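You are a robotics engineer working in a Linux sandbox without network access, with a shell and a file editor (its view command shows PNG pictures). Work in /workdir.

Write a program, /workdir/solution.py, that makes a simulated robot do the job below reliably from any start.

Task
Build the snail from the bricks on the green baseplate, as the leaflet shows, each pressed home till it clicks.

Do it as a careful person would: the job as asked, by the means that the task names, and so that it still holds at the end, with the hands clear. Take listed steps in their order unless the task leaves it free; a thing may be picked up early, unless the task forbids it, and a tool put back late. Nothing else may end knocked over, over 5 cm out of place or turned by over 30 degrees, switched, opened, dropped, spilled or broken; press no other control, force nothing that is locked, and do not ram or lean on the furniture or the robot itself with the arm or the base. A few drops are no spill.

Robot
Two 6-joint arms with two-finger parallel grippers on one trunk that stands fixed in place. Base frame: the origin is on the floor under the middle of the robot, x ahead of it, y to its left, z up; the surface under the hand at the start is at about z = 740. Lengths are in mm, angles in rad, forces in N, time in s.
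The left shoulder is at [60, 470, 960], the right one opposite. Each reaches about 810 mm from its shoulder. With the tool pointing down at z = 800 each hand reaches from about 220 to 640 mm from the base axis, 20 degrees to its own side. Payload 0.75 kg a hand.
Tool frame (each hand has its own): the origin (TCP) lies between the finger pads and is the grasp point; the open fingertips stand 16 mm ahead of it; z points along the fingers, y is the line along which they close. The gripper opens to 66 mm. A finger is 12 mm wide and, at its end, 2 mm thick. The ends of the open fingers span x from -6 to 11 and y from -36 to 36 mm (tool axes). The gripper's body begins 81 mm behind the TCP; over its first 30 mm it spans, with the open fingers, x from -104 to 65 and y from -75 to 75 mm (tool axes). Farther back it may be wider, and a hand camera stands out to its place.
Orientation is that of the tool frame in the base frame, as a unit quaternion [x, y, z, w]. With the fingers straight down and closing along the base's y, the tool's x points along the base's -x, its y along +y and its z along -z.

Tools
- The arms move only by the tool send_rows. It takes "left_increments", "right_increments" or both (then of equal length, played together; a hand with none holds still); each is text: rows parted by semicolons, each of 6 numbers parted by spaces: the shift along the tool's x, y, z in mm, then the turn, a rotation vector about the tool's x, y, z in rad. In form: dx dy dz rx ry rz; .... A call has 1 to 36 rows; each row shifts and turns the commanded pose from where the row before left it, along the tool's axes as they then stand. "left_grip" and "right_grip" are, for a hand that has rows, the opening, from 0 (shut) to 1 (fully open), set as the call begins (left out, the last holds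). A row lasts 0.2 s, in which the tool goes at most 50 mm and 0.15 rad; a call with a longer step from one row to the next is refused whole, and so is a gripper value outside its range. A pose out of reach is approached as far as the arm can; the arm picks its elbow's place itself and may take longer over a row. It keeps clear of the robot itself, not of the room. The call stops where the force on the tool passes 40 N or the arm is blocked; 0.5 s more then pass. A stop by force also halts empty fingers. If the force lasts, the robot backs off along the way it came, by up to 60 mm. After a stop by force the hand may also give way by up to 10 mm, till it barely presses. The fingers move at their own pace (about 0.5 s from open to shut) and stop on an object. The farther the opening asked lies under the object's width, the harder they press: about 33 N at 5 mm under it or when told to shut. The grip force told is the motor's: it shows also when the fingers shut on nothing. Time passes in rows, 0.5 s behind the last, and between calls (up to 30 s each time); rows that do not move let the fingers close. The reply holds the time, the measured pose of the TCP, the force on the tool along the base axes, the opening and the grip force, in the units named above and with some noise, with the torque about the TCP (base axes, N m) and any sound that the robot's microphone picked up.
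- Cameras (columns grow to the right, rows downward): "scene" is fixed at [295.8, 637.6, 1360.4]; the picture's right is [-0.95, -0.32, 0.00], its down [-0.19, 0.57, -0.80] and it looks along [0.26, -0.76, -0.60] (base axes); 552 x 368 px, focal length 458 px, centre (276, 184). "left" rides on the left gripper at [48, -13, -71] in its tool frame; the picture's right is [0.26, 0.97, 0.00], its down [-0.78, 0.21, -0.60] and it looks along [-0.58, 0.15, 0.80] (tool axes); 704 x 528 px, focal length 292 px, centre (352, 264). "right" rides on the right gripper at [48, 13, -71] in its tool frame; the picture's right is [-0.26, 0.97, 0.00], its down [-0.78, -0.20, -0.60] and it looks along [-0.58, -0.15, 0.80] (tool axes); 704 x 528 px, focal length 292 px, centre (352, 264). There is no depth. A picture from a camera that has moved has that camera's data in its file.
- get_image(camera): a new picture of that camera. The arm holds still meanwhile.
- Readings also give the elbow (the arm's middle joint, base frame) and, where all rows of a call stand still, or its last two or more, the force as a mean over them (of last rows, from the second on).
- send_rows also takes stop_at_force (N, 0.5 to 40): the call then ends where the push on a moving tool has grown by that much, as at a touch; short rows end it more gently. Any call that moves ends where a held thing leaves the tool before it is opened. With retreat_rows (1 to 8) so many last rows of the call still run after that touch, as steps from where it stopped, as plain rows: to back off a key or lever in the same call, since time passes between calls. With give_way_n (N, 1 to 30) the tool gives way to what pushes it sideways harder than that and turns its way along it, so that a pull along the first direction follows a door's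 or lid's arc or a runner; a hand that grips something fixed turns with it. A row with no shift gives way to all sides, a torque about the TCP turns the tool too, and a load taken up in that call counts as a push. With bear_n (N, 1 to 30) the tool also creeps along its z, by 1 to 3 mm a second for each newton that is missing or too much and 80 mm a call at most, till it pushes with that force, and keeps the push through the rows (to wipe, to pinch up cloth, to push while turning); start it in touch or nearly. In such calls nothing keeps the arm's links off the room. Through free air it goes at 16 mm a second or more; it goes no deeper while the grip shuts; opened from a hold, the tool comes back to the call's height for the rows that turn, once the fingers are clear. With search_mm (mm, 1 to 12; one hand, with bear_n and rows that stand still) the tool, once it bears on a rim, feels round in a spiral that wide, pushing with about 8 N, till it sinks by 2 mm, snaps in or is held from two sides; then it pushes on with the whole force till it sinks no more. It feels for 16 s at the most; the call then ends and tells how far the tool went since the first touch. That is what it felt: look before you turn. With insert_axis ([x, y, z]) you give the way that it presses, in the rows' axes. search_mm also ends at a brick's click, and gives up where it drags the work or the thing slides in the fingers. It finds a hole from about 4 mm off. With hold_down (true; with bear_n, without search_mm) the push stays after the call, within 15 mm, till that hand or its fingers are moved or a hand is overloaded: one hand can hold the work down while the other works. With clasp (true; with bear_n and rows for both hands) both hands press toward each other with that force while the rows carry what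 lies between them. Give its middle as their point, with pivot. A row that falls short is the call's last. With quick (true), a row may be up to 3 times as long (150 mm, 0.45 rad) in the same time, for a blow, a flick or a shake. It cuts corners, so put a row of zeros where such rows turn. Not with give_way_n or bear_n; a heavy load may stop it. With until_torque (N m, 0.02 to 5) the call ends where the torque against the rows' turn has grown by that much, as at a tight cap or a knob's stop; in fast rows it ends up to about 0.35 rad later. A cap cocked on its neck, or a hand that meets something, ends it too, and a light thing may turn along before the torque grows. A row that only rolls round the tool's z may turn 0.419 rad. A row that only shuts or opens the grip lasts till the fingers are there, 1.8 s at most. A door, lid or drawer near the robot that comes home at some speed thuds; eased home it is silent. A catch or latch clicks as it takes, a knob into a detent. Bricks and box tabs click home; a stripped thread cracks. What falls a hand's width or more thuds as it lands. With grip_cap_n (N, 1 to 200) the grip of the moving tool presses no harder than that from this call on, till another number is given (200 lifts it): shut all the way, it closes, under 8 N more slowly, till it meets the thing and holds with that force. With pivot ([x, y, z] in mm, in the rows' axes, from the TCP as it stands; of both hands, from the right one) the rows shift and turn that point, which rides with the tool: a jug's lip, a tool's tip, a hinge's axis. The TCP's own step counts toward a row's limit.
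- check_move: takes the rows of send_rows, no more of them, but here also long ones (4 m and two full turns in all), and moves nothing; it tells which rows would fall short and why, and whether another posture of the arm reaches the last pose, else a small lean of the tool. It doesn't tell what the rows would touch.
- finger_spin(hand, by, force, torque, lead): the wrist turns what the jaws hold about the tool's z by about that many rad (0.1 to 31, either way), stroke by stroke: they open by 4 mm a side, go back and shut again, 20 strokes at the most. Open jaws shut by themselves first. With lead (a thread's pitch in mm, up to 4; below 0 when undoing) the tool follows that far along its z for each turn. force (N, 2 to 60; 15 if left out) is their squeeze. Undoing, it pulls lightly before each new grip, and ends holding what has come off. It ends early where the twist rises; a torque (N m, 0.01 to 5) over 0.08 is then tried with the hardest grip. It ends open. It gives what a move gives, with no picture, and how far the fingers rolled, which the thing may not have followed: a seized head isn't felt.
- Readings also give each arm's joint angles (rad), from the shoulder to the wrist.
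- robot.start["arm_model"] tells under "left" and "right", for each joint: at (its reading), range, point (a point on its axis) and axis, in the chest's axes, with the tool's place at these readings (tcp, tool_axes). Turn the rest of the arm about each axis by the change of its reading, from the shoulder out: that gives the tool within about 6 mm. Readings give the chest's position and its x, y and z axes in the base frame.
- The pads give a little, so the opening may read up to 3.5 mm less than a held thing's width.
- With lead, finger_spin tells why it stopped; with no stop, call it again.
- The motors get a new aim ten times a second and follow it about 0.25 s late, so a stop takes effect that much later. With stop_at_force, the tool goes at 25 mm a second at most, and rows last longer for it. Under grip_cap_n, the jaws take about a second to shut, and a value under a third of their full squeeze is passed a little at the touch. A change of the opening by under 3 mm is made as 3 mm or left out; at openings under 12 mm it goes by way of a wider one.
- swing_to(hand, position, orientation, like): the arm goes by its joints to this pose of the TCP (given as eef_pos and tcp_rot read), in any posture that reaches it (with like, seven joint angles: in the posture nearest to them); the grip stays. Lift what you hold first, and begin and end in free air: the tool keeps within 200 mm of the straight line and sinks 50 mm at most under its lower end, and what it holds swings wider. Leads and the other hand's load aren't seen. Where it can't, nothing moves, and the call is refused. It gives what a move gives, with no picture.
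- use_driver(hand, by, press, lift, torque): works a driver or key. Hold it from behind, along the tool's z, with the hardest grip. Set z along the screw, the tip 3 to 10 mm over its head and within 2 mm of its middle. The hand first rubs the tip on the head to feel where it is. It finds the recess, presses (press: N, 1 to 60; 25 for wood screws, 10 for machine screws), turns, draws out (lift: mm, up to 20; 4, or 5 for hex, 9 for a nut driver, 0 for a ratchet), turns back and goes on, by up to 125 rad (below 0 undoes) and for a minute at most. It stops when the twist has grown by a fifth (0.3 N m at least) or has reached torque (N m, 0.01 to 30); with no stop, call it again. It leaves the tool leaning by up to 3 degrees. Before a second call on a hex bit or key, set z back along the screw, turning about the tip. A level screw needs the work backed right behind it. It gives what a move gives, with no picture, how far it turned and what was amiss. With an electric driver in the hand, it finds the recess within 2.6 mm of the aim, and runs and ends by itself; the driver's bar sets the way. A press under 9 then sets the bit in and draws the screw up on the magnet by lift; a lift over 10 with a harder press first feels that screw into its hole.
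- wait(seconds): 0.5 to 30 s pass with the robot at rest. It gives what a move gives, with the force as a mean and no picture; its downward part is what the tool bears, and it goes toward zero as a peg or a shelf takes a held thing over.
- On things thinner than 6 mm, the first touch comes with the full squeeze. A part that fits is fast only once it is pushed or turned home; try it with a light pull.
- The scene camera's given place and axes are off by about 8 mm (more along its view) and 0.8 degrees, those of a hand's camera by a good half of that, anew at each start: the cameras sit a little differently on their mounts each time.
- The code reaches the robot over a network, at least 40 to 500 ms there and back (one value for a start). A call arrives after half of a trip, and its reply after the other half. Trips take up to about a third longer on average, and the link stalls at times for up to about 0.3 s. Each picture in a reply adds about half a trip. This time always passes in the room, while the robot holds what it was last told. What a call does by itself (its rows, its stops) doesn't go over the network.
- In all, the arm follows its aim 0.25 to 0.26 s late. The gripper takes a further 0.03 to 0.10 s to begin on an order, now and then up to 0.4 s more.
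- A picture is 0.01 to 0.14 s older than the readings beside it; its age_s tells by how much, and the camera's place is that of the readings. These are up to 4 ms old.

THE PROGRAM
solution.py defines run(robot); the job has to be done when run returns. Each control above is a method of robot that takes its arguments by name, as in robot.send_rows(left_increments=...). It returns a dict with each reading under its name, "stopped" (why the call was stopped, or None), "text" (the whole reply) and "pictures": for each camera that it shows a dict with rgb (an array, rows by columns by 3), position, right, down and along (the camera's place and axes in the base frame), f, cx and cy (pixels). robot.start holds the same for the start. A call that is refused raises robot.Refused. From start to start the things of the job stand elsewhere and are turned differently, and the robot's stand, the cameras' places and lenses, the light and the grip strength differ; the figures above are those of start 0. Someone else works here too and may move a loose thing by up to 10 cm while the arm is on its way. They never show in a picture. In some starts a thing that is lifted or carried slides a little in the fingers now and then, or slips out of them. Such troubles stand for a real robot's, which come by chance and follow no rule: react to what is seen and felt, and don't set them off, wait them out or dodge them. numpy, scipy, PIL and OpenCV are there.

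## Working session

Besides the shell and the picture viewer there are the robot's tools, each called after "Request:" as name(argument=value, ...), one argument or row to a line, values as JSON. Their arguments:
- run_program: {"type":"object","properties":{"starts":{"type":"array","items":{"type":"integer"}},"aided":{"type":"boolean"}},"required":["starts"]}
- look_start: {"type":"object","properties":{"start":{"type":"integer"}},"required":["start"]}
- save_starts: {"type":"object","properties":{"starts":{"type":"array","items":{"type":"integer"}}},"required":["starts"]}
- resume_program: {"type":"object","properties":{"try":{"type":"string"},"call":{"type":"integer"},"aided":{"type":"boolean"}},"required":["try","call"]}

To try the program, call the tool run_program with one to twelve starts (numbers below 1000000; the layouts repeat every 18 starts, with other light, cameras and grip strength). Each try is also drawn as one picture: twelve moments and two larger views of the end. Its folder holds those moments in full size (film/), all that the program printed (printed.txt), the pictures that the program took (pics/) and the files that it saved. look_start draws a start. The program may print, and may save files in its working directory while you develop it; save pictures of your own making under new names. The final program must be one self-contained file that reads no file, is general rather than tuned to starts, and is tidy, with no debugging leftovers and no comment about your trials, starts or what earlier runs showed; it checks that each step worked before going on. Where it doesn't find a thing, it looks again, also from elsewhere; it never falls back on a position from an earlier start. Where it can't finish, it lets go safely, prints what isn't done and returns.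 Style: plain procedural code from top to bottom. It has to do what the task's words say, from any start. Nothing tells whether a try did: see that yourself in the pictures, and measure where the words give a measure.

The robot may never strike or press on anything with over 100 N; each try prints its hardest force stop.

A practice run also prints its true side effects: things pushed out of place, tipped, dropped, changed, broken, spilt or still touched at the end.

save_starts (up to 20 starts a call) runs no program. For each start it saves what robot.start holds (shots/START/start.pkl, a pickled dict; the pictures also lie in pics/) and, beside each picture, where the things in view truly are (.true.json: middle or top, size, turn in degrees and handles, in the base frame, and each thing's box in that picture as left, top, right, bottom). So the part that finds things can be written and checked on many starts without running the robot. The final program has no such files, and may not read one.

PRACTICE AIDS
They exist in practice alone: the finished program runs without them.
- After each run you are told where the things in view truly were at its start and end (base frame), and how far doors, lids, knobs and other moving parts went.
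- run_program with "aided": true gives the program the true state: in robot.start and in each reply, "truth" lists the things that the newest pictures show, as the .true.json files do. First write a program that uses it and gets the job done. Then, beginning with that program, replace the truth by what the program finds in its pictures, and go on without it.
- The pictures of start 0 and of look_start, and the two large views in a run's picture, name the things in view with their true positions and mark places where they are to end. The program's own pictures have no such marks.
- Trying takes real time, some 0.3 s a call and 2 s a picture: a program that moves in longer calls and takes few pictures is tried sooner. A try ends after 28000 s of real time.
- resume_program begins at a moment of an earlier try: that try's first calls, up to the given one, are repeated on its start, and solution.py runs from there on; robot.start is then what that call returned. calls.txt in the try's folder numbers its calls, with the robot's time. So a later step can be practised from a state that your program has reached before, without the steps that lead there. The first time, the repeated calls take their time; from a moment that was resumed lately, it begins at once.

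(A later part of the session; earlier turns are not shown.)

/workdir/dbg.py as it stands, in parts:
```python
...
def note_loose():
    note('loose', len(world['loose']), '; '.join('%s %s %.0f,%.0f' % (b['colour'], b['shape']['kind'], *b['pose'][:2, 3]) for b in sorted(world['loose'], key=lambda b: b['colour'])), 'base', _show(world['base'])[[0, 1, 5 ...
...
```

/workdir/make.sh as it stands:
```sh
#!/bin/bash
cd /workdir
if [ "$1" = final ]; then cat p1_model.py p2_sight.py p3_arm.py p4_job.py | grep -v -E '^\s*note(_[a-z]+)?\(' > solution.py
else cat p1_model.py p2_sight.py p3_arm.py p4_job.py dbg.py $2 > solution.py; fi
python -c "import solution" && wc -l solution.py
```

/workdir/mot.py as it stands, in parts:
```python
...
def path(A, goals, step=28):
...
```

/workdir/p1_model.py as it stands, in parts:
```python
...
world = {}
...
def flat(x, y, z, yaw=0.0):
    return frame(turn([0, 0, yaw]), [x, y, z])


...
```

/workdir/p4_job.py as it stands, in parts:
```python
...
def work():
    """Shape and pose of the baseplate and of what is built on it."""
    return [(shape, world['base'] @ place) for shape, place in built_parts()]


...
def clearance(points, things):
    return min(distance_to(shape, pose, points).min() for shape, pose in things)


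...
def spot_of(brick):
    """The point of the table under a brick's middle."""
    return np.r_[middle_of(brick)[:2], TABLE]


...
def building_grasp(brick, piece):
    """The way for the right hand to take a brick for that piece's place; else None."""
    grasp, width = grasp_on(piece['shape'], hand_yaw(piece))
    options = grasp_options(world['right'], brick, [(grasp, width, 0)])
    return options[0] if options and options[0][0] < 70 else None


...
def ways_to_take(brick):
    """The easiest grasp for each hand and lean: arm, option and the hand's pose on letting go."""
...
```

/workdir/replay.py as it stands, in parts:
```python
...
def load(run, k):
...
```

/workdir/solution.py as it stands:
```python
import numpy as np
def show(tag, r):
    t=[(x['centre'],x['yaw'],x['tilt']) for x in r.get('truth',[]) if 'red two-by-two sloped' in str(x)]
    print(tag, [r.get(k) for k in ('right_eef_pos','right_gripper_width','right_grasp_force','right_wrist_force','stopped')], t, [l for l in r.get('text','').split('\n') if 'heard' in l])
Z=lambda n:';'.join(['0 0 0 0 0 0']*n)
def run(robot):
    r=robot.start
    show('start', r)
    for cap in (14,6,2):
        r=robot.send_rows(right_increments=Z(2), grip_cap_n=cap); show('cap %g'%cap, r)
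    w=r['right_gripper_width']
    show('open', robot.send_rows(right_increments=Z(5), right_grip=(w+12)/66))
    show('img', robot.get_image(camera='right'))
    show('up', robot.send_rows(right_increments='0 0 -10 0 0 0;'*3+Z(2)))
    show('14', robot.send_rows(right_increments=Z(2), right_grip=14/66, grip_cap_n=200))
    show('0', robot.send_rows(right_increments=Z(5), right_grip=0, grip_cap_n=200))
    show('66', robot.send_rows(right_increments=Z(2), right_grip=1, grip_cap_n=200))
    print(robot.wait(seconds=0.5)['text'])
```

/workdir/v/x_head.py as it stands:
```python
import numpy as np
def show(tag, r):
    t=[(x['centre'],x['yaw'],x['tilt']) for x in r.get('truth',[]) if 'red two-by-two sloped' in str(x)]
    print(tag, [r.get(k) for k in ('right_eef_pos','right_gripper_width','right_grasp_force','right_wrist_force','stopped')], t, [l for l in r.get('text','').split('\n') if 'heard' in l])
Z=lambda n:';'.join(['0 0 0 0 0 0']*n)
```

Request:
resume_program(
  try="037_start72",
  call=682,
  aided=true,
)

```text
start 72: the program ran to its end; ended at 1049 s after 10 calls; force stops 0; side effects: none; picture: runs/041_start72/film.png
truly, at the start (base frame, mm): green base plate middle [528.0, -85.0, 745.0], turned 89.0 degrees; yellow two-by-two sloped brick middle [422.0, -338.0, 752.0], turned -4.0 degrees; yellow two-by-four brick middle [396.0, 85.0, 752.0], turned -80.0 degrees; yellow two-by-four brick middle [510.0, -346.0, 752.0], turned 68.0 degrees; red two-by-three brick middle [485.0, 58.0, 752.0], turned 89.0 degrees; red two-by-three brick middle [432.0, -50.0, 752.0], turned 151.0 degrees; yellow two-by-two brick middle [497.0, 224.0, 752.0], turned 24.0 degrees; red two-by-two brick middle [369.0, -30.0, 752.0], turned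 168.0 degrees; white two-by-two brick middle [533.0, -262.0, 752.0], turned 180.0 degrees; blue two-by-two brick middle [494.0, 169.0, 752.0], turned -98.0 degrees; yellow two-by-three brick middle [671.0, -372.0, 752.0], turned 66.0 degrees; red two-by-two sloped brick middle [537.0, 72.0, 752.0], turned -157.0 degrees; blue two-by-two brick middle [679.0, 220.0, 752.0], turned -57.0 degrees; blue two-by-two sloped brick middle [642.0, -100.0, 752.0], turned -23.0 degrees; blue two-by-two building plate middle [602.0, -225.0, 745.0], turned 7.0 degrees; yellow two-by-two building plate middle [389.0, -152.0, 745.0], turned -83.0 degrees
truly, at the end (base frame, mm): green base plate middle [452.0, -216.0, 745.0], turned 45.0 degrees; yellow two-by-two sloped brick middle [396.0, -273.0, 758.0], turned -135.0 degrees; yellow two-by-four brick middle [475.0, -194.0, 758.0], turned -135.0 degrees; yellow two-by-four brick middle [430.0, -239.0, 758.0], turned 45.0 degrees; red two-by-three brick middle [447.0, -222.0, 777.0], turned 45.0 degrees; red two-by-three brick middle [413.0, -256.0, 777.0], turned -135.0 degrees; yellow two-by-two brick middle [486.0, -182.0, 777.0], turned -135.0 degrees; red two-by-two brick middle [407.0, -262.0, 797.0], turned 135.0 degrees; white two-by-two brick middle [430.0, -239.0, 797.0], turned -135.0 degrees; blue two-by-two brick middle [452.0, -216.0, 797.0], turned -135.0 degrees; yellow two-by-three brick middle [491.0, -177.0, 797.0], turned 45.0 degrees; red two-by-two sloped brick middle [407.0, -261.0, 820.0], turned -134.0 degrees; blue two-by-two brick middle [679.0, 220.0, 752.0], turned -57.0 degrees; blue two-by-two sloped brick middle [642.0, -100.0, 752.0], turned -23.0 degrees; blue two-by-two building plate middle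 [602.0, -225.0, 745.0], turned 7.0 degrees; yellow two-by-two building plate middle [389.0, -152.0, 745.0], turned -83.0 degrees
start [[409.4, -256.5, 832.5], 30.3, 33.3, [0.9, -0.2, 0.5], None] [([408.0, -262.0, 820.0], -134.0, 1)] []
cap 14 [[409.2, -256.4, 832.5], 30.9, 14.7, [5.3, 2.2, 2.0], None] [([407.0, -262.0, 820.0], -134.0, 1)] []
cap 6 [[409.1, -256.2, 832.6], 30.9, 7.9, [1.0, -0.1, -0.6], None] [([407.0, -261.0, 820.0], -134.0, 1)] []
cap 2 [[408.9, -256.1, 832.3], 31.3, 3.8, [5.5, 3.4, 1.8], None] [([407.0, -261.0, 820.0], -134.0, 0)] []
open [[408.4, -256.0, 832.1], 43.2, 0.2, [1.2, 0.6, -1.1], None] [([407.0, -261.0, 820.0], -134.0, 0)] []
img [None, None, None, None, None] [([407.0, -261.0, 820.0], -134.0, 0)] []
up [[401.8, -259.6, 853.1], 43.2, 0.1, [-1.1, 0.5, -4.2], None] [([407.0, -261.0, 820.0], -134.0, 0)] []
14 [[402.4, -259.9, 853.6], 14.3, 0.0, [0.7, 0.0, -4.3], None] [([407.0, -261.0, 820.0], -134.0, 0)] []
0 [[403.4, -260.0, 854.1], 0.0, 24.4, [1.1, -0.1, -2.7], None] [([407.0, -261.0, 820.0], -134.0, 0)] []
66 [[403.6, -259.9, 854.6], 66.0, 0.2, [-0.4, 1.1, -3.3], None] [([407.0, -261.0, 820.0], -134.0, 0)] []
time_s: 1048.8
left_eef_pos: [335.9, 411.9, 971.7]
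left_tcp_rot: [0.236, 0.971, -0.018, 0.017]
left_wrist_force: [1.7, -0.3, -0.3]
left_mean force: [1.46, -0.34, -0.79]
left_torque: [0.0, 0.02, -0.01]
left_gripper_width: 43.5
left_grasp_force: 0.1
left_joint angles: [0.18, -0.225, 0.0, 2.117, 0.042, 1.22, -0.311]
left_elbow: [50.9, 472.3, 1266.0]
right_eef_pos: [403.7, -259.8, 855.1]
right_tcp_rot: [-0.354, 0.935, 0.019, 0.007]
right_wrist_force: [0.4, -0.3, -1.7]
right_mean force: [-0.61, 0.08, -3.25]
right_torque: [0.04, -0.13, 0.02]
right_gripper_width: 66.0
right_grasp_force: 0.0
right_joint angles: [0.531, 0.325, 0.0, 1.85, 0.044, 0.948, -0.22]
right_elbow: [191.1, -392.8, 1225.0]
chest position: [-0.2, 0.0, 960.0]
chest axes: [[1.0, 0.0, 0.0], [0.0, 1.0, 0.0], [0.0, 0.0, 1.0]]
stops so far: 2, the hardest at 44 N
```

```bash
cd /workdir; cat v/x_head.py > solution.py; cat >> solution.py <<'E'
def run(robot):
    r=robot.start
    show('start', r)
    for cap in range(3):
        r=robot.send_rows(right_increments=Z(2)); show('wait', r)
    w=r['right_gripper_width']
    show('open', robot.send_rows(right_increments=Z(5), right_grip=(w+13)/66))
    show('img', robot.get_image(camera='right'))
    show('up', robot.send_rows(right_increments='0 0 -10 0 0 0;'*3+Z(2)))
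    show('14', robot.send_rows(right_increments=Z(2), right_grip=14/66))
    show('0', robot.send_rows(right_increments=Z(5), right_grip=0))
E
grep -n "stop" runs/036_start*/out.txt | head -40
```

```text
runs/036_start44/out.txt:56:   561 c289    >> ['heard: click', 'stopped in row 5 (right hand): the force on the tool passed its limit at 41 N (the readings are from after the stop); the commanded pose is now the measured one']
runs/036_start47/out.txt:123:   649 c417    >> ['heard: click', 'stopped in row 5 (right hand): the force on the tool passed its limit at 40 N (the readings are from after the stop); the commanded pose is now the measured one']
runs/036_start55/out.txt:208:  1187 c676    >> ['stopped in row 3 (right hand): the held thing left the tool; the commanded pose is now the measured one']
runs/036_start55/out.txt:209:  1187 c676 SETBACK the arm was stopped
runs/036_start63/out.txt:69:   529 c287    >> ['heard: click', 'stopped in row 5 (right hand): the force on the tool passed its limit at 40 N (the readings are from after the stop); the commanded pose is now the measured one']
```

Request:
resume_program(
  try="037_start72",
  call=682,
  aided=true,
)

```text
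start 72: the program ran to its end; ended at 1046 s after 8 calls; force stops 0; side effects: none; picture: runs/042_start72/film.png
truly, at the start (base frame, mm): green base plate middle [528.0, -85.0, 745.0], turned 89.0 degrees; yellow two-by-two sloped brick middle [422.0, -338.0, 752.0], turned -4.0 degrees; yellow two-by-four brick middle [396.0, 85.0, 752.0], turned -80.0 degrees; yellow two-by-four brick middle [510.0, -346.0, 752.0], turned 68.0 degrees; red two-by-three brick middle [485.0, 58.0, 752.0], turned 89.0 degrees; red two-by-three brick middle [432.0, -50.0, 752.0], turned 151.0 degrees; yellow two-by-two brick middle [497.0, 224.0, 752.0], turned 24.0 degrees; red two-by-two brick middle [369.0, -30.0, 752.0], turned 168.0 degrees; white two-by-two brick middle [533.0, -262.0, 752.0], turned 180.0 degrees; blue two-by-two brick middle [494.0, 169.0, 752.0], turned -98.0 degrees; yellow two-by-three brick middle [671.0, -372.0, 752.0], turned 66.0 degrees; red two-by-two sloped brick middle [537.0, 72.0, 752.0], turned -157.0 degrees; blue two-by-two brick middle [679.0, 220.0, 752.0], turned -57.0 degrees; blue two-by-two sloped brick middle [642.0, -100.0, 752.0], turned -23.0 degrees; blue two-by-two building plate middle [602.0, -225.0, 745.0], turned 7.0 degrees; yellow two-by-two building plate middle [389.0, -152.0, 745.0], turned -83.0 degrees
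truly, at the end (base frame, mm): green base plate middle [452.0, -216.0, 745.0], turned 45.0 degrees; yellow two-by-two sloped brick middle [396.0, -273.0, 758.0], turned -135.0 degrees; yellow two-by-four brick middle [475.0, -194.0, 758.0], turned -135.0 degrees; yellow two-by-four brick middle [430.0, -239.0, 758.0], turned 45.0 degrees; red two-by-three brick middle [447.0, -222.0, 777.0], turned 45.0 degrees; red two-by-three brick middle [413.0, -256.0, 777.0], turned -135.0 degrees; yellow two-by-two brick middle [486.0, -182.0, 777.0], turned -135.0 degrees; red two-by-two brick middle [407.0, -262.0, 797.0], turned 135.0 degrees; white two-by-two brick middle [430.0, -239.0, 797.0], turned -135.0 degrees; blue two-by-two brick middle [452.0, -216.0, 797.0], turned -135.0 degrees; yellow two-by-three brick middle [491.0, -177.0, 797.0], turned 45.0 degrees; red two-by-two sloped brick middle [407.0, -261.0, 820.0], turned -134.0 degrees; blue two-by-two brick middle [679.0, 220.0, 752.0], turned -57.0 degrees; blue two-by-two sloped brick middle [642.0, -100.0, 752.0], turned -23.0 degrees; blue two-by-two building plate middle [602.0, -225.0, 745.0], turned 7.0 degrees; yellow two-by-two building plate middle [389.0, -152.0, 745.0], turned -83.0 degrees
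start [[409.4, -256.5, 832.5], 30.3, 33.3, [0.9, -0.2, 0.5], None] [([408.0, -262.0, 820.0], -134.0, 1)] []
wait [[409.2, -256.3, 832.5], 30.3, 33.3, [5.3, 2.2, 1.8], None] [([407.0, -261.0, 820.0], -134.0, 1)] []
wait [[409.2, -256.3, 832.5], 30.3, 33.3, [4.2, 1.4, 1.5], None] [([407.0, -261.0, 820.0], -134.0, 1)] []
wait [[409.1, -256.4, 832.5], 30.3, 32.9, [4.8, 1.6, 1.0], None] [([407.0, -261.0, 820.0], -134.0, 1)] []
open [[408.5, -255.8, 832.4], 43.5, 0.0, [1.1, 0.8, -0.5], None] [([407.0, -261.0, 820.0], -134.0, 4)] []
img [None, None, None, None, None] [([407.0, -261.0, 820.0], -134.0, 4)] []
up [[401.9, -259.4, 853.1], 43.5, 0.0, [-0.9, 0.7, -3.9], None] [([407.0, -261.0, 820.0], -134.0, 4)] []
14 [[402.7, -260.1, 853.6], 14.3, 0.1, [0.9, 0.8, -4.3], None] [([407.0, -261.0, 820.0], -134.0, 4)] []
0 [[403.6, -260.3, 854.2], 0.0, 22.8, [0.8, 0.2, -3.4], None] [([407.0, -261.0, 820.0], -134.0, 4)] []
```

```bash
cd /workdir; ./make.sh final; md5sum solution.py; cat replay.py; cat v/t_set.py; sed -n 140,321p p1_model.py
```

```text
2020 solution.py
afec83fc7d6dedde055d51908f1be748  solution.py
"""load(run, k) -> (arm, view) with solution.world set as at the k-th look of that run."""
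import glob, json, os, pickle, cv2, numpy as np
import solution as S
for n in dir(S):
    if n.startswith('note'): setattr(S, n, lambda *a: None)
_c = {}
def states(run):
    d = glob.glob('/workdir/runs/%03d_*' % run)[0] if isinstance(run, int) else run
    if d not in _c:
        L = []
        with open(d + '/states.pkl', 'rb') as f:
            while True:
                try: L.append(pickle.load(f))
                except EOFError: break
        fs = sorted((f for f in glob.glob(d + '/pics/*.png') if not os.path.basename(f).startswith('000')), key=lambda f: int(os.path.basename(f).split('_')[0]))
        _c[d] = L, fs
    return _c[d]
def load(run, k):
    L, fs = states(run); st = pickle.loads(pickle.dumps(L[k]))
    w = st['world']; fill = lambda b: dict(dict(astray=False, floor=S.TABLE), **dict(b, shape=S.SHAPES[b['shape']]))
    w['loose'] = [fill(b) for b in w['loose']]; w['fallen'] = [fill(b) for b in w.get('fallen', [])]
    for n in ('left', 'right'):
        w[n]['held'] = w[n]['held'] and fill(w[n]['held'])
        if w[n]['given']: w[n]['mount'] = w[n]['given_mount']
    S.world.clear(); S.world.update(w, built=S.PIECES[:st['nbuilt']], bare=np.zeros(S.MAP_SIZE[::-1], bool))
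    j = json.load(open(fs[k][:-3] + 'json')); j['rgb'] = cv2.imread(fs[k])[..., ::-1].copy()
    arm = S.world[st['arm']]
    return arm, S.placed_view(arm, dict(S.make_view(j), q=st['q'], width=st['width'], t=st['t'], truth=st['truth'], file=fs[k]))
def at(run, t):
    return min(range(len(states(run)[0])), key=lambda k: abs(states(run)[0][k]['t'] - t))
import sys; sys.path.insert(0, '/workdir')
import numpy as np, replay, solution as S, time
for a in sys.argv[2:]:
    s, k = map(int, a.split(':'))
    arm, view = replay.load('runs/%03d_start%d' % (int(sys.argv[1]), s), k)
    S.world['room'] = np.full(S.MAP_SIZE[::-1], 50.); S.world['beyond'] = np.zeros(S.MAP_SIZE[::-1])
    S.call_on = lambda n: S.world[n]
    S.pick = lambda *a: False
    S.note = lambda *a: print('   ', *(np.round(x, 2) if not isinstance(x, str) else x for x in a))
    S.scan(view)
    for b in [b for b in S.world['loose'] if b['astray']]:
        t = time.time()
        try: S.set_right(b)
        except S.Setback as e: print('   ', e)
        print(a, '%.1fs' % (time.time() - t))
    count = round(reach / step)
    return np.arange(-count, count + 1) * step


def grid(xs, ys, zs=(0,), angles=(0,), axis=2):
    """All combinations of these shifts and of turns about one axis, as poses."""
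    x, y, z, angle = (values.ravel() for values in np.meshgrid(xs, ys, zs, angles))
    poses = np.tile(SAME, (len(x), 1, 1))
    i, j = (axis + 1) % 3, (axis + 2) % 3
    poses[:, i, i] = poses[:, j, j] = np.cos(angle)
    poses[:, j, i], poses[:, i, j] = np.sin(angle), -np.sin(angle)
    poses[:, :3, 3] = np.c_[x, y, z]
    return poses


# ---------------------------------------------------------------- shapes

def rings(centres, radius, count):
    """Points on level circles, with their tangents and outward directions."""
    angle = (np.arange(count) + 0.5) * 2 * np.pi / count
    outward = np.tile(np.c_[np.cos(angle), np.sin(angle), 0 * angle], (len(centres), 1))
    points = np.repeat(centres, count, axis=0) + radius * outward
    return points, np.cross([0, 0, 1], outward), outward


def resting(hull, rotation):
    """The pose in which a piece, turned so, lies over a point of a level floor."""
    low, high = (hull @ rotation.T).min(0), (hull @ rotation.T).max(0)
    return frame(rotation, -np.r_[(low + high)[:2] / 2, low[2]])


def fallen_poses(kind, hull, alike):
    """The ways in which a piece can lie other than upright: on another face, or leaning."""
    side, end, over = turn([[np.pi / 2, 0, 0], [0, -np.pi / 2, 0], [0, np.pi, 0]])
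    rotations = {'round': [side], '2x2': [side, over], 'plate': [side, over],
                 'slope': [side, side.T, end, turn([0, 2.44, 0])]}.get(kind, [side, end, over])
    rotations += [turn([0, tilt, 0]) @ turn([0, 0, yaw]) for tilt in (0.35, 0.75, 2.4, 2.8)
                  for yaw in np.arange(0, 6.2 / alike, np.pi / 2)]
    return [resting(hull, rotation) for rotation in rotations]


def make_shape(kind):
    """Faces, edges and studs of a piece, from the middle of its underside."""
    columns, rows, height = SIZES[kind]
    a, b = columns * PITCH / 2 - PLAY, rows * PITCH / 2 - PLAY
    if kind == 'round':
        a = b = ROUND_RADIUS
    studs = np.array([[(i - (columns - 1) / 2) * PITCH, (j - (rows - 1) / 2) * PITCH, height]
                      for i in range(1 if kind == 'slope' else columns) for j in range(rows)])
    front = [(a, 0, SLOPE_LIP), (0, 0, height)] if kind == 'slope' else [(a, 0, height)]
    profile = np.array([(-a, 0, 0), (a, 0, 0), *front, (-a, 0, height)])
    following = np.roll(profile, -1, axis=0)
    normals = np.cross([0, 1, 0], following - profile)
    normals /= norm(normals, axis=1)[:, None]
    planes = np.r_[np.c_[normals, (normals * profile).sum(1)], [[0, 1, 0, b], [0, -1, 0, b]]]
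    side, count, edges = np.array([0, b, 0]), len(profile), []
    for i, (here, there) in enumerate(zip(profile, following)):
        edges += [(here - side, here + side, i, (i - 1) % count),
                  (here + side, there + side, i, count),
                  (here - side, there - side, i, count + 1)]
    hollow = np.array([[1, 1, 0], [1, -1, 0], [-1, -1, 0], [-1, 1, 0]]) * [a - WALL, b - WALL, 0]
    tubes = grid((np.arange(columns - 1) - (columns - 2) / 2) * PITCH, [0])[:, :3, 3]
    corners = np.r_[profile + side, profile - side]
    if kind == 'round':
        corners = rings(np.array([[0, 0, 0], [0, 0, height]]), a, 12)[0]
    hull = np.r_[corners, rings(studs + [0, 0, STUD_HEIGHT], STUD_RADIUS, 8)[0]]
    alike = {'slope': 1, 'round': 12}.get(kind, 4 if a == b else 2)
    return dict(kind=kind, a=a, b=b, height=height, top=height + STUD_HEIGHT, studs=studs,
                hollow=hollow, tubes=tubes, planes=planes, edges=edges, hull=hull, alike=alike,
                fallen=fallen_poses(kind, hull, alike), radius=norm(corners[:, :2], axis=1).max())


SHAPES = {kind: make_shape(kind) for kind in SIZES}
PIECES = [dict(colour=colour, shape=SHAPES[kind],
               place=flat((column - 5.5) * PITCH, (row - 2.5) * PITCH, THIN + level, np.pi * back))
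          for colour, kind, column, row, level, back in LEAFLET]


def alike_poses(shape, pose):
    """The poses in which a piece looks the same."""
    return [pose @ flat(0, 0, 0, 2 * np.pi * k / shape['alike']) for k in range(shape['alike'])]


def distance_to(shape, pose, points):
    """From each point to the box round a piece; below zero inside it."""
    middle = np.array([0, 0, shape['top'] / 2])
    beyond = np.abs(apply(inv(pose), points) - middle) - [shape['a'], shape['b'], middle[2]]
    return norm(beyond.clip(0), axis=1) + beyond.max(1).clip(None, 0)


def outline(shape, eye):
    """Points on the edges that face the eye, and the edges' directions."""
    points, tangents = [], []
    edge_on = abs(eye[2] - shape['height'] / 2) < 0.4 * norm(eye)

    def add_line(start, end):
        length = norm(end - start)
        count = max(2, int(length / 2))
        points.append(start + np.outer((np.arange(count) + 0.5) / count, end - start))
        tangents.append(np.tile((end - start) / length, (count, 1)))

    def add_rings(centres, radius, count, near_half=False):
        point, tangent, outward = rings(centres, radius, count)
        keep = ((eye - point) * outward).sum(1) > (0 if near_half else -np.inf)
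        points.append(point[keep])
        tangents.append(tangent[keep])

    def add_flanks(centre, radius, height):
        x, y, _ = eye - centre
        spread = np.arccos(min(1, radius / np.hypot(x, y)))
        for angle in np.arctan2(y, x) + np.array([-spread, spread]):
            foot = centre + radius * np.array([np.cos(angle), np.sin(angle), 0])
            add_line(foot, foot + [0, 0, height])

    if shape['kind'] == 'round':
        add_rings(shape['studs'], ROUND_RADIUS, 16 if edge_on else 32)
        add_rings(np.zeros((1, 3)), ROUND_RADIUS, 16 if edge_on else 32, near_half=eye[2] > 0)
        add_flanks(np.zeros(3), ROUND_RADIUS, shape['height'])
    else:
        facing = shape['planes'][:, :3] @ eye > shape['planes'][:, 3]
        for start, end, i, j in shape['edges']:
            if facing[i] or facing[j]:
                add_line(start, end)
        if facing[0] and not edge_on:
            for i, corner in enumerate(shape['hollow']):
                add_line(shape['hollow'][i - 1], corner)
            for radius in (TUBE_RADIUS, TUBE_BORE):
                add_rings(shape['tubes'], radius, 20)
    if edge_on:
        add_rings(shape['studs'] + [0, 0, STUD_HEIGHT], STUD_RADIUS, 6)
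        for stud in shape['studs']:
            add_flanks(stud, STUD_RADIUS, STUD_HEIGHT)
    else:
        for radius in (STUD_RADIUS, STUD_BORE):
            add_rings(shape['studs'] + [0, 0, STUD_HEIGHT], radius, 16)
        add_rings(shape['studs'], STUD_RADIUS, 16, near_half=True)
    return np.vstack(points), np.vstack(tangents)


def cylinders_hide(feet, radius, height, points, rays):
    offset, rays = points[:, None] - feet, rays[:, None]
    a = (rays[..., :2] ** 2).sum(-1) + 1e-9
    b = (offset[..., :2] * rays[..., :2]).sum(-1)
    root = np.sqrt((b * b - a * ((offset[..., :2] ** 2).sum(-1) - (radius - 0.05) ** 2)).clip(0))
    low, high = -offset[..., 2] / rays[..., 2], (height - 0.05 - offset[..., 2]) / rays[..., 2]
    enter = np.maximum((-b - root) / a, np.minimum(low, high)).clip(0)
    leave = np.minimum((-b + root) / a, np.maximum(low, high)).clip(None, 1)
    return (leave > enter).any(1)


def hides(shape, points, eye):
    """Which of the points the piece hides from the eye; all in the piece's axes."""
    rays = eye - points
    if shape['kind'] == 'round':
        hidden = cylinders_hide(np.zeros((1, 3)), ROUND_RADIUS, shape['height'], points, rays)
    else:
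        normals = shape['planes'][:, :3].T
        rate = rays @ normals
        crossing = (shape['planes'][:, 3] - 0.05 - points @ normals) / (rate + 1e-9)
        enter = np.where(rate < 0, crossing, 0).max(1).clip(0)
        hidden = enter < np.where(rate >= 0, crossing, 1).min(1).clip(None, 1)
    return hidden | cylinders_hide(shape['studs'], STUD_RADIUS, STUD_HEIGHT, points, rays)


def finger_section(section, width, side):
    z, back, front, inner, outer = section
    return [[x, side * (width / 2 + y), z] for x in (back, (back + front) / 2, front)
            for y in (inner, outer)]


def hand_points(width):
    """Points on the fingers, the camera and the gripper's body, in tool axes."""
    points = []
    for z in (TIP, 10, 4, -3, -10, -20, -30, -42, -54, -68):
        section = [np.interp(-z, -FINGER[:, 0], column) for column in FINGER.T]
        points += finger_section(section, width, 1) + finger_section(section, width, -1)
    camera = grid([30, 50, 72], span(36, 18), [-60])[:, :3, 3]
    body = grid(np.linspace(-104, 65, 9), span(75, 25), [-81])[:, :3, 3]
    wrist = rings(np.array([[0, 0, -180]]), 35, 6)[0]
    return np.r_[points, camera, body, wrist]
```

```bash
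cd /workdir; cat dbg.py; cat make.sh ed.py st.sh lg.sh; ls runs | tail -40 | tr '\n' ' '
```

```text
# ---- development only
import time as _time
_D = dict(t=0.0, n=0, calls=0, looks=0, states=[], t0=_time.time())
def _fmt(a):
    if isinstance(a, (float, np.floating)): return '%.2f' % a
    if isinstance(a, np.ndarray): return '[' + ' '.join('%.1f' % v for v in a.ravel()) + ']'
    return str(a)
def note(*a): print('%6.0f c%d' % (_D['t'], _D['calls']), *map(_fmt, a), file=open('out.txt', 'a'))
def note_reply(r):
    _D['t'] = r.get('time_s', _D['t']); _D['calls'] += 1; _D['reply'] = r
    extra = [l for l in r.get('text', '').split('\n') if l and not l.startswith(('left_', 'right_', 'time_s', 'chest', 'stops so far', 'truth')) and 'joints allow' not in l]
    extra = [l for l in extra if l != 'taken']
    if _D['calls'] > 2 and (extra or r.get('stopped')): note('   >>', str(extra)[:260])
def _show(T): return np.r_[T[:3, 3], Rotation.from_matrix(T[:3, :3]).as_euler('xyz', degrees=True)]
def _draw(view, items, name):
    s = 1.5; img = cv2.resize(view['rgb'][..., ::-1], None, fx=s, fy=s, interpolation=cv2.INTER_CUBIC)
    for pose, parts, others, col in items:
        P, _ = visible_edges(view, pose, parts, others)
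        for u, v in project(view, apply(inv(view['pose']) @ pose, P)):
            cv2.circle(img, (int(((u+.5)*s-.5)*16), int(((v+.5)*s-.5)*16)), 10, col, -1, cv2.LINE_AA, 4)
    cv2.imwrite('d_%03d_%s.jpg' % (_D['n'], name), img, [1, 80]); _D['n'] += 1
def note_work(arm, view, piece, pose, others=()):
    m = rate(view, pose, [(piece['shape'], SAME)], others)[0]
    held = _show(frame(np.diag([-1, 1, -1])) @ arm['held']['place'])[[0, 1, 2, 4]] if arm['held'] else 'left'
    note('   d%d k%d rel' % (_D['n'], _D['looks'] - 1), _show(inv(world['base'] @ piece['place']) @ pose), 'base', _show(world['base'])[[0, 1, 2, 5]], 'held', held, rate(view, world['base'], built_parts(), [(piece['shape'], pose)])[0], m, 'SLID' if _D.pop('slid', 0) else '')
    _draw(view, [(world['base'], built_parts(), [(piece['shape'], pose)], (255, 0, 255)), (pose, [(piece['shape'], SAME)], others, (255, 255, 0))], 'p%d' % len(world['built']))
def note_loose():
    note('loose', len(world['loose']), '; '.join('%s %s %.0f,%.0f' % (b['colour'], b['shape']['kind'], *b['pose'][:2, 3]) for b in sorted(world['loose'], key=lambda b: b['colour'])), 'base', _show(world['base'])[[0, 1, 5]])
def note_map():
    im = np.dstack([world['bare']*120, world['room'].clip(0, 60)*4, world['beyond'].clip(0, 60)*4]).astype(np.uint8)
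    im = cv2.resize(im, None, fx=3, fy=3, interpolation=cv2.INTER_NEAREST)
    for shape, pose in obstacles():
        cv2.polylines(im, [cv2.convexHull(((apply(pose, shape['hull'])[:, :2]-MAP_CORNER[:2])/MAP_CELL*3+1).astype(np.int32))], True, (255, 255, 255))
    cv2.imwrite('map.png', im)

def note_guess(shape, lying, floor, foot, *a):
    if _D.get('guesses'): print('   guess', shape['kind'], 'up', _fmt(lying[2, :3]), floor, _fmt(_show(foot)), *map(_fmt, a))
def note_scan(view, found):
    if world['fallen']:
        note('   scan d%d k%d' % (_D['n'], _D['looks'] - 1), '; '.join('%s %s %s up %s ev %.0f%s' % (b['colour'], b['shape']['kind'], _fmt(b['pose'][:3, 3]), _fmt(b['pose'][2, :3]), b['evidence'], ' ASTRAY' * bool(b['astray'])) for b in found if b['astray'] or any(same_sort(b, p) for p in world['fallen'])))
        _draw(view, [(b['pose'], [(b['shape'], SAME)], (), (0, 0, 255) if b['astray'] else (255, 255, 0)) for b in found], 'scan')
def note_slid(flag): _D['slid'] = flag
def note_force(force): _D['force'] = force
def note_look(arm, view):
    import pickle
    w = {k: v for k, v in world.items() if k not in ('robot', 'bare', 'room', 'beyond', 'built')}
    strip = lambda b: dict(b, shape=b['shape']['kind'])
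    w['loose'] = [strip(b) for b in w['loose']]; w['fallen'] = [strip(b) for b in w['fallen']]; w['on_place'] = None
    for n in ('left', 'right'): w[n] = dict(w[n], held=w[n]['held'] and strip(w[n]['held']), given=w[n]['mount'] is w[n]['given_mount'])
    with open('states.pkl', 'ab') as f: pickle.dump(dict(world=w, nbuilt=len(world['built']), arm=arm['name'], t=_D['t'], q=view['q'], width=view['width'], truth=_D['reply'].get('truth')), f)
    _D['looks'] += 1
_run = run
def run(robot):
    try: _run(robot)
    finally: note('END real', _time.time() - _D['t0'], 'cpu', _time.process_time(), 'looks', _D['looks'])
#!/bin/bash
cd /workdir
if [ "$1" = final ]; then cat p1_model.py p2_sight.py p3_arm.py p4_job.py | grep -v -E '^\s*note(_[a-z]+)?\(' > solution.py
else cat p1_model.py p2_sight.py p3_arm.py p4_job.py dbg.py $2 > solution.py; fi
python -c "import solution" && wc -l solution.py
def sub(f, a, b):
    s=open(f).read(); assert s.count(a)==1, (f, s.count(a), a); open(f,'w').write(s.replace(a,b))
def between(f, a, b, new):
    s=open(f).read(); assert s.count(a)==1, (a, s.count(a)); i=s.index(a); j=s.index(b, i+1) if b else len(s); open(f,'w').write(s[:i]+new+s[j:])
#!/bin/bash
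for d in $(printf "runs/%03d_start*" $1); do f=$d/out.txt; echo "== $d clicks $(grep -o 'heard:.*' $f | grep -o click | wc -l) pops $(grep -c 'heard:.*pop' $f) thuds $(grep -c 'thud' $f) slid $(grep -c SLID $f)"; grep -E "SETBACK|>>" $f | grep -v "heard: click'\]" | sed -E 's/^ *//; s/ \(the readings.*//' | cut -c1-110 | head -12; done
#!/bin/bash
# lg.sh run start [from to] : log lines ; without from/to only the notable ones
f=$(printf "/workdir/runs/%03d_start%s/out.txt" $1 $2)
if [ -n "$3" ]; then awk -v a=$3 -v b=$4 '$1>=a && $1<=b' $f | grep -v "'taken'" | sed 's/^ *//' | cut -c1-${W:-190}
else grep -E "SETBACK|END|>>|drag|draw|again|SLID|False|NB" $f | grep -v -E "heard: click'|'taken'" | sed 's/^ *//' | cut -c1-${W:-150}; fi
035_start42 035_start43 035_start45 035_start46 035_start49 035_start50 035_start52 035_start53 035_start54 035_start57 035_start66 036_start38 036_start40 036_start41 036_start44 036_start47 036_start51 036_start55 036_start60 036_start61 036_start63 036_start67 036_start70 037_start72 037_start74 037_start75 037_start76 037_start77 037_start80 037_start82 037_start83 037_start84 037_start86 037_start87 037_start89 038_start72 039_start72 040_start72 041_start72 042_start72 
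```

```bash
cd /workdir; cat > v/t_80.py <<'E'
import sys; sys.path.insert(0, '/workdir')
import numpy as np, replay, solution as S, time
arm, view = replay.load('runs/036_start44', 40)
W=S.world
W['room'] = np.full(S.MAP_SIZE[::-1], 50.); W['beyond'] = np.zeros(S.MAP_SIZE[::-1])
for n in ('left','right'): W[n]['held']=None
W['built']=S.PIECES[:9]
W['base']=S.flat(378,-160,740,np.radians(55.7))
mk=lambda c,k,x,y,yaw: dict(colour=c,shape=S.SHAPES[k],pose=S.flat(x,y,740,np.radians(yaw)),grade=1,astray=False,floor=740)
for (x,y,yaw) in [(325,-265,146),(325,-265,140),(325,-265,152),(328,-258,146),(328,-258,135),(328,-258,160)]:
    b=mk('yellow','2x3',x,y,yaw); W['loose']=[b]
    print(x,y,yaw,'clear',round(S.clearance(S.spot_of(b)[None],S.work()[:1]),1),'building',S.building_grasp(b,S.PIECES[9]) is not None,'ways',[(a['name'],round(o[0]),round(o[3]),round(S.norm(o[2][:2,2]),2)) for a,o,_ in S.ways_to_take(b)])
E
python v/t_80.py; python - <<'E'
import pickle,glob,json
for f in glob.glob('/workdir/shots/8/pics/*true.json')[:1]:
    for t in json.load(open(f)) if isinstance(json.load(open(f)),list) else json.load(open(f)).get('things',[]): print(t['name'],t['centre'],t['yaw'])
E
```

```text
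325 -265 146 clear 20.9 building False ways [('right', 1, 48, np.float64(0.0)), ('right', 12, 48, np.float64(0.15)), ('right', 27, 48, np.float64(0.3)), ('right', 108, 55, np.float64(0.43))]
325 -265 140 clear 20.9 building False ways [('right', 1, 48, np.float64(0.0)), ('right', 11, 48, np.float64(0.15)), ('right', 58, 55, np.float64(0.3))]
325 -265 152 clear 20.9 building False ways [('right', 1, 48, np.float64(0.0)), ('right', 12, 48, np.float64(0.15)), ('right', 28, 48, np.float64(0.3)), ('right', 121, 55, np.float64(0.43))]
328 -258 146 clear 13.4 building False ways [('right', 10, 48, np.float64(0.0)), ('right', 16, 48, np.float64(0.15)), ('right', 36, 48, np.float64(0.3))]
328 -258 135 clear 13.4 building False ways [('right', 48, 48, np.float64(0.0)), ('right', 71, 55, np.float64(0.15)), ('right', 91, 55, np.float64(0.3))]
328 -258 160 clear 13.4 building False ways [('right', 44, 55, np.float64(0.0)), ('right', 55, 55, np.float64(0.15)), ('right', 71, 48, np.float64(0.3)), ('right', 89, 48, np.float64(0.43))]
green base plate [530.0, -49.0, 745.0] 175.0
yellow two-by-two sloped brick [574.0, -332.0, 752.0] 154.0
yellow two-by-four brick [517.0, 57.0, 752.0] -89.0
yellow two-by-four brick [408.0, -249.0, 752.0] 60.0
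red two-by-three brick [361.0, 198.0, 752.0] 77.0
red two-by-three brick [445.0, -462.0, 752.0] 124.0
yellow two-by-two brick [522.0, 159.0, 752.0] -2.0
red two-by-two brick [383.0, -136.0, 752.0] -39.0
white two-by-two brick [304.0, -118.0, 752.0] -5.0
blue two-by-two brick [282.0, -4.0, 752.0] -155.0
yellow two-by-three brick [328.0, -258.0, 752.0] 120.0
red two-by-two sloped brick [316.0, -66.0, 752.0] -4.0
blue two-by-two brick [394.0, 20.0, 752.0] -55.0
blue two-by-two sloped brick [531.0, -156.0, 752.0] -70.0
blue two-by-two building plate [509.0, -266.0, 745.0] -69.0
yellow two-by-two building plate [312.0, -407.0, 745.0] -89.0
```

```bash
cd /workdir; cat > v/x_short.py <<'E'

_add = add_piece
def add_piece(piece):
    if len(world['built']) > 9: return False
    if len(world['built']) == 9:
        note_loose()
        n = [0]; _w = work_on
        def w(p, v):
            n[0] += 1
            if n[0] > 4: raise SystemExit
            return _w(p, v)
        globals()['work_on'] = w
        try: return _add(piece)
        except SystemExit: return False
    return _add(piece)
E
./make.sh dev v/x_short.py
```

```text
2117 solution.py
```

Request:
run_program(
  starts=[80],
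)

```text
start 80: the program ran to its end; ended at 927 s after 630 calls; force stops 0; side effects: none; picture: runs/043_start80/film.png
truly, at the start (base frame, mm): green base plate middle [530.0, -49.0, 745.0], turned 175.0 degrees; yellow two-by-two sloped brick middle [574.0, -332.0, 752.0], turned 154.0 degrees; yellow two-by-four brick middle [517.0, 57.0, 752.0], turned -89.0 degrees; yellow two-by-four brick middle [408.0, -249.0, 752.0], turned 60.0 degrees; red two-by-three brick middle [361.0, 198.0, 752.0], turned 77.0 degrees; red two-by-three brick middle [445.0, -462.0, 752.0], turned 124.0 degrees; yellow two-by-two brick middle [522.0, 159.0, 752.0], turned -2.0 degrees; red two-by-two brick middle [383.0, -136.0, 752.0], turned -39.0 degrees; white two-by-two brick middle [304.0, -118.0, 752.0], turned -5.0 degrees; blue two-by-two brick middle [282.0, -4.0, 752.0], turned -155.0 degrees; yellow two-by-three brick middle [328.0, -258.0, 752.0], turned 120.0 degrees; red two-by-two sloped brick middle [316.0, -66.0, 752.0], turned -4.0 degrees; blue two-by-two brick middle [394.0, 20.0, 752.0], turned -55.0 degrees; blue two-by-two sloped brick middle [531.0, -156.0, 752.0], turned -70.0 degrees; blue two-by-two building plate middle [509.0, -266.0, 745.0], turned -69.0 degrees; yellow two-by-two building plate middle [312.0, -407.0, 745.0], turned -89.0 degrees
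truly, at the end (base frame, mm): green base plate middle [425.0, -207.0, 745.0], turned -145.0 degrees; yellow two-by-two sloped brick middle [359.0, -252.0, 758.0], turned -145.0 degrees; yellow two-by-four brick middle [451.0, -189.0, 758.0], turned -145.0 degrees; yellow two-by-four brick middle [399.0, -225.0, 758.0], turned 35.0 degrees; red two-by-three brick middle [418.0, -211.0, 777.0], turned 35.0 degrees; red two-by-three brick middle [379.0, -239.0, 777.0], turned -145.0 degrees; yellow two-by-two brick middle [465.0, -180.0, 777.0], turned -55.0 degrees; red two-by-two brick middle [372.0, -243.0, 797.0], turned -55.0 degrees; white two-by-two brick middle [399.0, -225.0, 797.0], turned -55.0 degrees; blue two-by-two brick middle [425.0, -207.0, 797.0], turned -145.0 degrees; yellow two-by-three brick middle [471.0, -175.0, 797.0], turned -145.0 degrees; red two-by-two sloped brick middle [316.0, -66.0, 752.0], turned -4.0 degrees; blue two-by-two brick middle [394.0, 20.0, 752.0], turned -55.0 degrees; blue two-by-two sloped brick middle [566.0, -226.0, 752.0], turned -155.0 degrees; blue two-by-two building plate middle [509.0, -266.0, 745.0], turned -69.0 degrees; yellow two-by-two building plate middle [312.0, -407.0, 745.0], turned -89.0 degrees
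Not built in: red slope
Not built in: blue 2x2
Not built in: blue slope
Not built in: blue plate
Not built in: yellow plate
Not built in: black round
Not built in: black round
```

```bash
cd /workdir; ./make.sh final; md5sum solution.py; grep -E "loose|drag|shift|calibrate" runs/043_start80/out.txt | cut -c1-520 | head -12; cat runs/037_start80/pics/164_right.json | head -c 600; sed -n 1,200p p2_sight.py
```

```text
2020 solution.py
afec83fc7d6dedde055d51908f1be748  solution.py
    28 c20 calibrate right 7 cost 9.36 [-0.0 -0.2 0.4 1.0 -0.5 -0.8] [-7.2 -7.2 5.3] [527.4 -46.1 740.1]
    66 c36 calibrate left 6 cost 4.06 [-0.0 0.1 0.1 -1.2 -2.1 -1.8] [-1.7 -1.8 -10.8] [539.3 -45.1 740.8]
    66 c36 loose 16 black round 279,-183; black round 450,168; blue slope 529,-153; blue plate 509,-265; blue 2x2 390,22; blue 2x2 276,-4; red 2x3 445,-459; red 2x2 381,-134; red slope 313,-64; red 2x3 356,199; yellow plate 310,-404; yellow 2x3 326,-256; yellow 2x4 407,-246; yellow slope 575,-330; yellow 2x2 519,162; yellow 2x4 514,60 base [527.4 -46.1 -4.1]
   117 c62 loose 17 black round 280,-184; black round 452,168; blue plate 509,-263; blue 2x2 278,-3; blue 2x2 392,22; blue slope 530,-154; red 2x3 446,-461; red 2x2 381,-133; red slope 313,-64; red 2x3 357,200; white 2x2 302,-115; yellow plate 312,-405; yellow 2x3 327,-256; yellow 2x4 408,-247; yellow slope 576,-330; yellow 2x4 516,58; yellow 2x2 521,163 base [527.4 -46.1 -4.1]
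   128 c63 shift right yellow 2x3 [327.3 -256.2 740.9] to [312.0 -272.0 740.0] up 1.00 1.00
   149 c77 shift right red 2x2 [381.2 -133.4 739.5] to [456.0 -296.0 740.0] up 1.00 1.00
   173 c91 shift right blue slope [529.6 -153.7 740.9] to [564.0 -224.0 740.0] up 1.00 1.00
   199 c105 shift right yellow 2x4 [407.6 -246.2 740.4] to [396.0 -344.0 740.0] up 1.00 1.00
   222 c119 drag plate [527.4 -46.1] -4.11 to [439.7 -193.1] 36.10 lean 0.30
   234 c126 drag grip 56.40 [0.8 -0.3 -2.5]
   356 c213 shift left yellow 2x4 [516.0 57.5 738.6] to [396.0 -56.0 740.0] up 1.00 1.00
   512 c324 shift left red 2x3 [357.0 200.1 740.6] to [432.0 -32.0 740.0] up 1.00 1.00
{"position": [428.8, -505.7, 997.1], "right": [-0.8643, 0.5014, -0.04], "down": [0.4286, 0.7756, 0.4634], "along": [0.2634, 0.3834, -0.8853], "f": 292.3, "cx": 352.0, "cy": 264.0, "age_s": 0.048}# ---------------------------------------------------------------- pictures

def camera_pose(picture):
    u, _, vt = np.linalg.svd(np.c_[picture['right'], picture['down'], picture['along']])
    return frame(u @ vt, picture['position'])


def blur(image, sigma):
    return cv2.GaussianBlur(image, (0, 0), sigma)


def morph(mask, operation, size):
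    disc = cv2.getStructuringElement(cv2.MORPH_ELLIPSE, (size, size))
    return cv2.morphologyEx(mask.astype(np.uint8), operation, disc) > 0


def make_view(picture):
    """A picture with its gradients; the root evens out edges in light and shade."""
    image = blur(np.sqrt(picture['rgb'].astype(np.float32) + 8) * 16, 0.7)
    return dict(rgb=picture['rgb'], image=image, f=picture['f'],
                centre=np.array([picture['cx'], picture['cy']]) - 0.5)


def gradients(image):
    return cv2.Sobel(image, -1, 1, 0) / 8, cv2.Sobel(image, -1, 0, 1) / 8


def project(view, points):
    """Pixels of points given in the camera's axes."""
    return view['f'] * points[:, :2] / points[:, 2:].clip(3) + view['centre']


def pixels(view, points):
    """Pixel indices of points in the base frame, and which of them are in sight."""
    local = apply(inv(view['pose']), points)
    uv, size = project(view, local), np.array(view['mask'].shape[::-1])
    seen = (local[:, 2] > 20) & (uv > 4).all(1) & (uv < size - 5).all(1)
    u, v = np.where(seen[:, None], uv, 0).round().astype(int).T
    return (v, u), seen & ~view['mask'][v, u]


def on_plane(view, uv, pose, z):
    """Where the pixels' rays meet the plane at height z in the axes of pose."""
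    camera = inv(pose) @ view['pose']
    rays = np.c_[(uv - view['centre']) / view['f'], np.ones(len(uv))] @ camera[:3, :3].T
    return camera[:3, 3] + rays * (z - camera[2, 3]) / rays[:, 2:].clip(None, -0.02)


def seen_from_above(view, image, corner, scale, size):
    """The image as it falls on the level plane through corner; zero where it is hidden."""
    lens = np.r_[np.c_[view['f'] * np.eye(2), view['centre']], [[0, 0, 1]]]
    plane = np.c_[SAME[:, :2] / scale, np.r_[corner, 1]]
    matrix = lens @ inv(view['pose'])[:3] @ plane
    flags = cv2.INTER_LINEAR | cv2.WARP_INVERSE_MAP
    j, i = np.mgrid[:size[1], :size[0]]
    seen = cv2.warpPerspective(np.float32(~view['mask']), matrix, size, flags=flags) > 0.99
    seen &= matrix[2, 0] * i + matrix[2, 1] * j + matrix[2, 2] > 20
    return cv2.warpPerspective(np.float32(image), matrix, size, flags=flags), seen


def covered_by(view, points):
    """The pixels in the hull of points given in the camera's axes."""
    mask = np.zeros(view['rgb'].shape[:2], np.uint8)
    uv = project(view, points).round().clip(-4000, 4000).astype(np.int32)
    cv2.fillConvexPoly(mask, cv2.convexHull(uv), 1)
    return mask > 0


def silhouette(view, shape, pose):
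    return covered_by(view, apply(inv(view['pose']) @ pose, shape['hull']))


def finger_mask(view, mount, margin):
    mask = np.zeros(view['rgb'].shape[:2], bool)
    for side in (-1, 1):
        sections = [finger_section(section, view['width'], side) for section in FINGER]
        for lower, upper in zip(sections, sections[1:]):
            mask |= covered_by(view, apply(inv(mount), np.array(lower + upper)))
    return morph(mask, cv2.MORPH_DILATE, 2 * margin + 1)


def finger_corners(views, mount):
    """Pixels of the open fingertips, which are all that stays dark in every view."""
    brightest = np.max([view['rgb'].max(2) for view in views], axis=0)
    found = []
    for corner in FINGER_CORNERS:
        onward = corner + [1, -np.sign(corner[1]), 0]
        near, far = project(views[0], apply(inv(mount), np.array([corner, onward])))
        u0, v0 = near.astype(int) - 50
        patch = cv2.resize(brightest[v0:v0 + 100, u0:u0 + 100], None, fx=3, fy=3,
                           interpolation=cv2.INTER_CUBIC)
        level, _ = cv2.threshold(patch, 0, 1, cv2.THRESH_OTSU)
        dark = morph(patch < level, cv2.MORPH_OPEN, 3)
        v, u = np.nonzero(largest_part(dark))
        uv = (np.c_[u, v] + 0.5) / 3 - 0.5 + [u0, v0]
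        found.append(uv[np.argmax(uv @ (far - near))])
    return np.array(found)


def largest_part(mask):
    count, labels, stats, _ = cv2.connectedComponentsWithStats(np.uint8(mask), connectivity=4)
    return labels == 1 + np.argmax(stats[1:, cv2.CC_STAT_AREA]) if count > 1 else mask


def surfaces(view):
    """Masks of the bare table and of each colour, judged against the table's own tint."""
    gx, gy = gradients(view['image'])
    edge = np.sqrt((blur(gx, 0.7) ** 2 + blur(gy, 0.7) ** 2).sum(2))
    rgb, clear = blur(np.float32(view['rgb']), 1) + 4, ~view['mask']
    calm = clear & (edge < 3) & (rgb.max(2) < 1.8 * rgb.min(2)) & (rgb.max(2) > 50)
    table = largest_part(morph(calm, cv2.MORPH_OPEN, 5))
    tint = np.median(rgb[table if table.any() else clear], axis=0)
    hue, saturation, value = cv2.split(cv2.cvtColor(np.float32(rgb / tint), cv2.COLOR_RGB2HSV))
    black = clear & (value < 0.33) & (saturation < 0.5)
    vivid = clear & ~black & (saturation > 0.2)
    pale = ~morph(vivid | black | ~clear, cv2.MORPH_DILATE, 7)
    white = morph(morph(pale & (edge > 4.5), cv2.MORPH_CLOSE, 13) & pale, cv2.MORPH_OPEN, 13)
    gold = morph(vivid & (hue > 33) & (saturation > 0.66), cv2.MORPH_OPEN, 3)
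    gold = morph(gold, cv2.MORPH_DILATE, 25)
    smooth = morph(clear & ~vivid & ~black & ~morph(table, cv2.MORPH_DILATE, 5), cv2.MORPH_OPEN, 9)
    return dict(table=table & ~vivid, pale=pale, black=black, white=white, smooth=smooth, gold=gold,
                yellow=vivid & (hue > 15) & (hue < 70), green=vivid & (hue > 80) & (hue < 180),
                blue=vivid & (hue > 190) & (hue < 270), red=vivid & ((hue < 15) | (hue > 300)))


# ---------------------------------------------------------------- fitting shapes to edges

def visible_edges(view, pose, parts, others):
    """Edge points of the parts (shape, place in pose) that nothing hides, and their directions."""
    eye = view['pose'][:3, 3]
    points, tangents = [], []
    for shape, place in parts:
        point, tangent = outline(shape, apply(inv(pose @ place), eye))
        points.append(apply(place, point))
        tangents.append(tangent @ place[:3, :3].T)
    points, tangents = np.vstack(points), np.vstack(tangents)
    seen = pixels(view, apply(pose, points))[1]
    for shape, where in [*others, *((shape, pose @ place) for shape, place in parts[::-1])]:
        back = inv(where)
        seen[seen] = ~hides(shape, apply(back @ pose, points[seen]), apply(back, eye))
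    return points[seen], tangents[seen]


def edge_normals(view, pose, points, tangents):
    """The edge points in the camera's axes, their pixels and the edges' normals there."""
    relative = inv(view['pose']) @ pose
    local = apply(relative, points)
    uv = project(view, local)
    along = project(view, apply(relative, points + 0.1 * tangents)) - uv
    along /= norm(along, axis=1)[:, None] + 1e-9
    return local, uv, np.c_[-along[:, 1], along[:, 0]]


def edge_field(view, sigma):
    """The direction of the picture's edges, as a vector at twice their angle."""
    if sigma not in view:
        gx, gy = gradients(view['image'])
        xx, yy, xy = (blur((a * b).sum(2), sigma) for a, b in ((gx, gx), (gy, gy), (gx, gy)))
        view[sigma] = np.dstack([xx - yy, 2 * xy]) * (~view['mask'] / (xx + yy + 6))[..., None]
    return view[sigma]


def seek(view, pose, parts, moves, others=(), sigma=1.5, most=400):
    """The best of the moves from pose, its match with the edges (-1 to 1) and their number."""
    points, tangents = visible_edges(view, pose, parts, others)
    count = len(points)
    if count < 20:
        return pose, 0.0, count
    some = np.linspace(0, count - 1, min(count, most)).astype(int)
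    nx, ny = edge_normals(view, pose, points[some], tangents[some])[2].T
    wanted = np.float32(np.c_[nx * nx - ny * ny, 2 * nx * ny])
    tried = np.float32(inv(view['pose']) @ pose @ moves)
    local = tried[:, :3, :3] @ np.float32(points[some].T) + tried[:, :3, 3:]
    scale = np.float32(view['f']) / local[:, 2].clip(1)
    u, v = (local[:, k] * scale + np.float32(view['centre'][k]) for k in (0, 1))
    match = (cv2.remap(edge_field(view, sigma), u, v, cv2.INTER_LINEAR) * wanted).sum(2).mean(1)
    return pose @ moves[np.argmax(match)], float(match.max()), count


def rate(view, pose, parts, others=()):
    """How well the parts match at this pose, and the weight of that evidence."""
    _, match, count = seek(view, pose, parts, SAME[None], others, 0.8, 3000)
    return match, (match - 0.35) * count


def edges_nearby(view, uv, normals, reach):
    """Offsets along each normal, with the strength of the edge found at each."""
    offsets = np.arange(-reach - 1, reach + 1.01, 0.5)
    xy = np.float32(uv[:, None] + normals[:, None] * offsets[:, None])
    profile = cv2.remap(view['image'], xy[..., 0], xy[..., 1], cv2.INTER_CUBIC,
                        borderMode=cv2.BORDER_REPLICATE)
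    slope = norm(profile[:, 2:] - profile[:, :-2], axis=2)
    before, here, after = slope[:, :-2], slope[:, 1:-1], slope[:, 2:]
    peak = (here >= before) & (here > after)
    refined = 0.25 * (before - after) / np.minimum(before - 2 * here + after, -1e-6)
    return offsets[2:-2] + refined * peak, here * peak


def fit(view, start, parts, others=(), slack=(3, 0.02), widths=(2.5, 1.5, 1, 0.8)):
    """Draw the parts onto the picture's edges. Returns the pose and its information matrix."""
```

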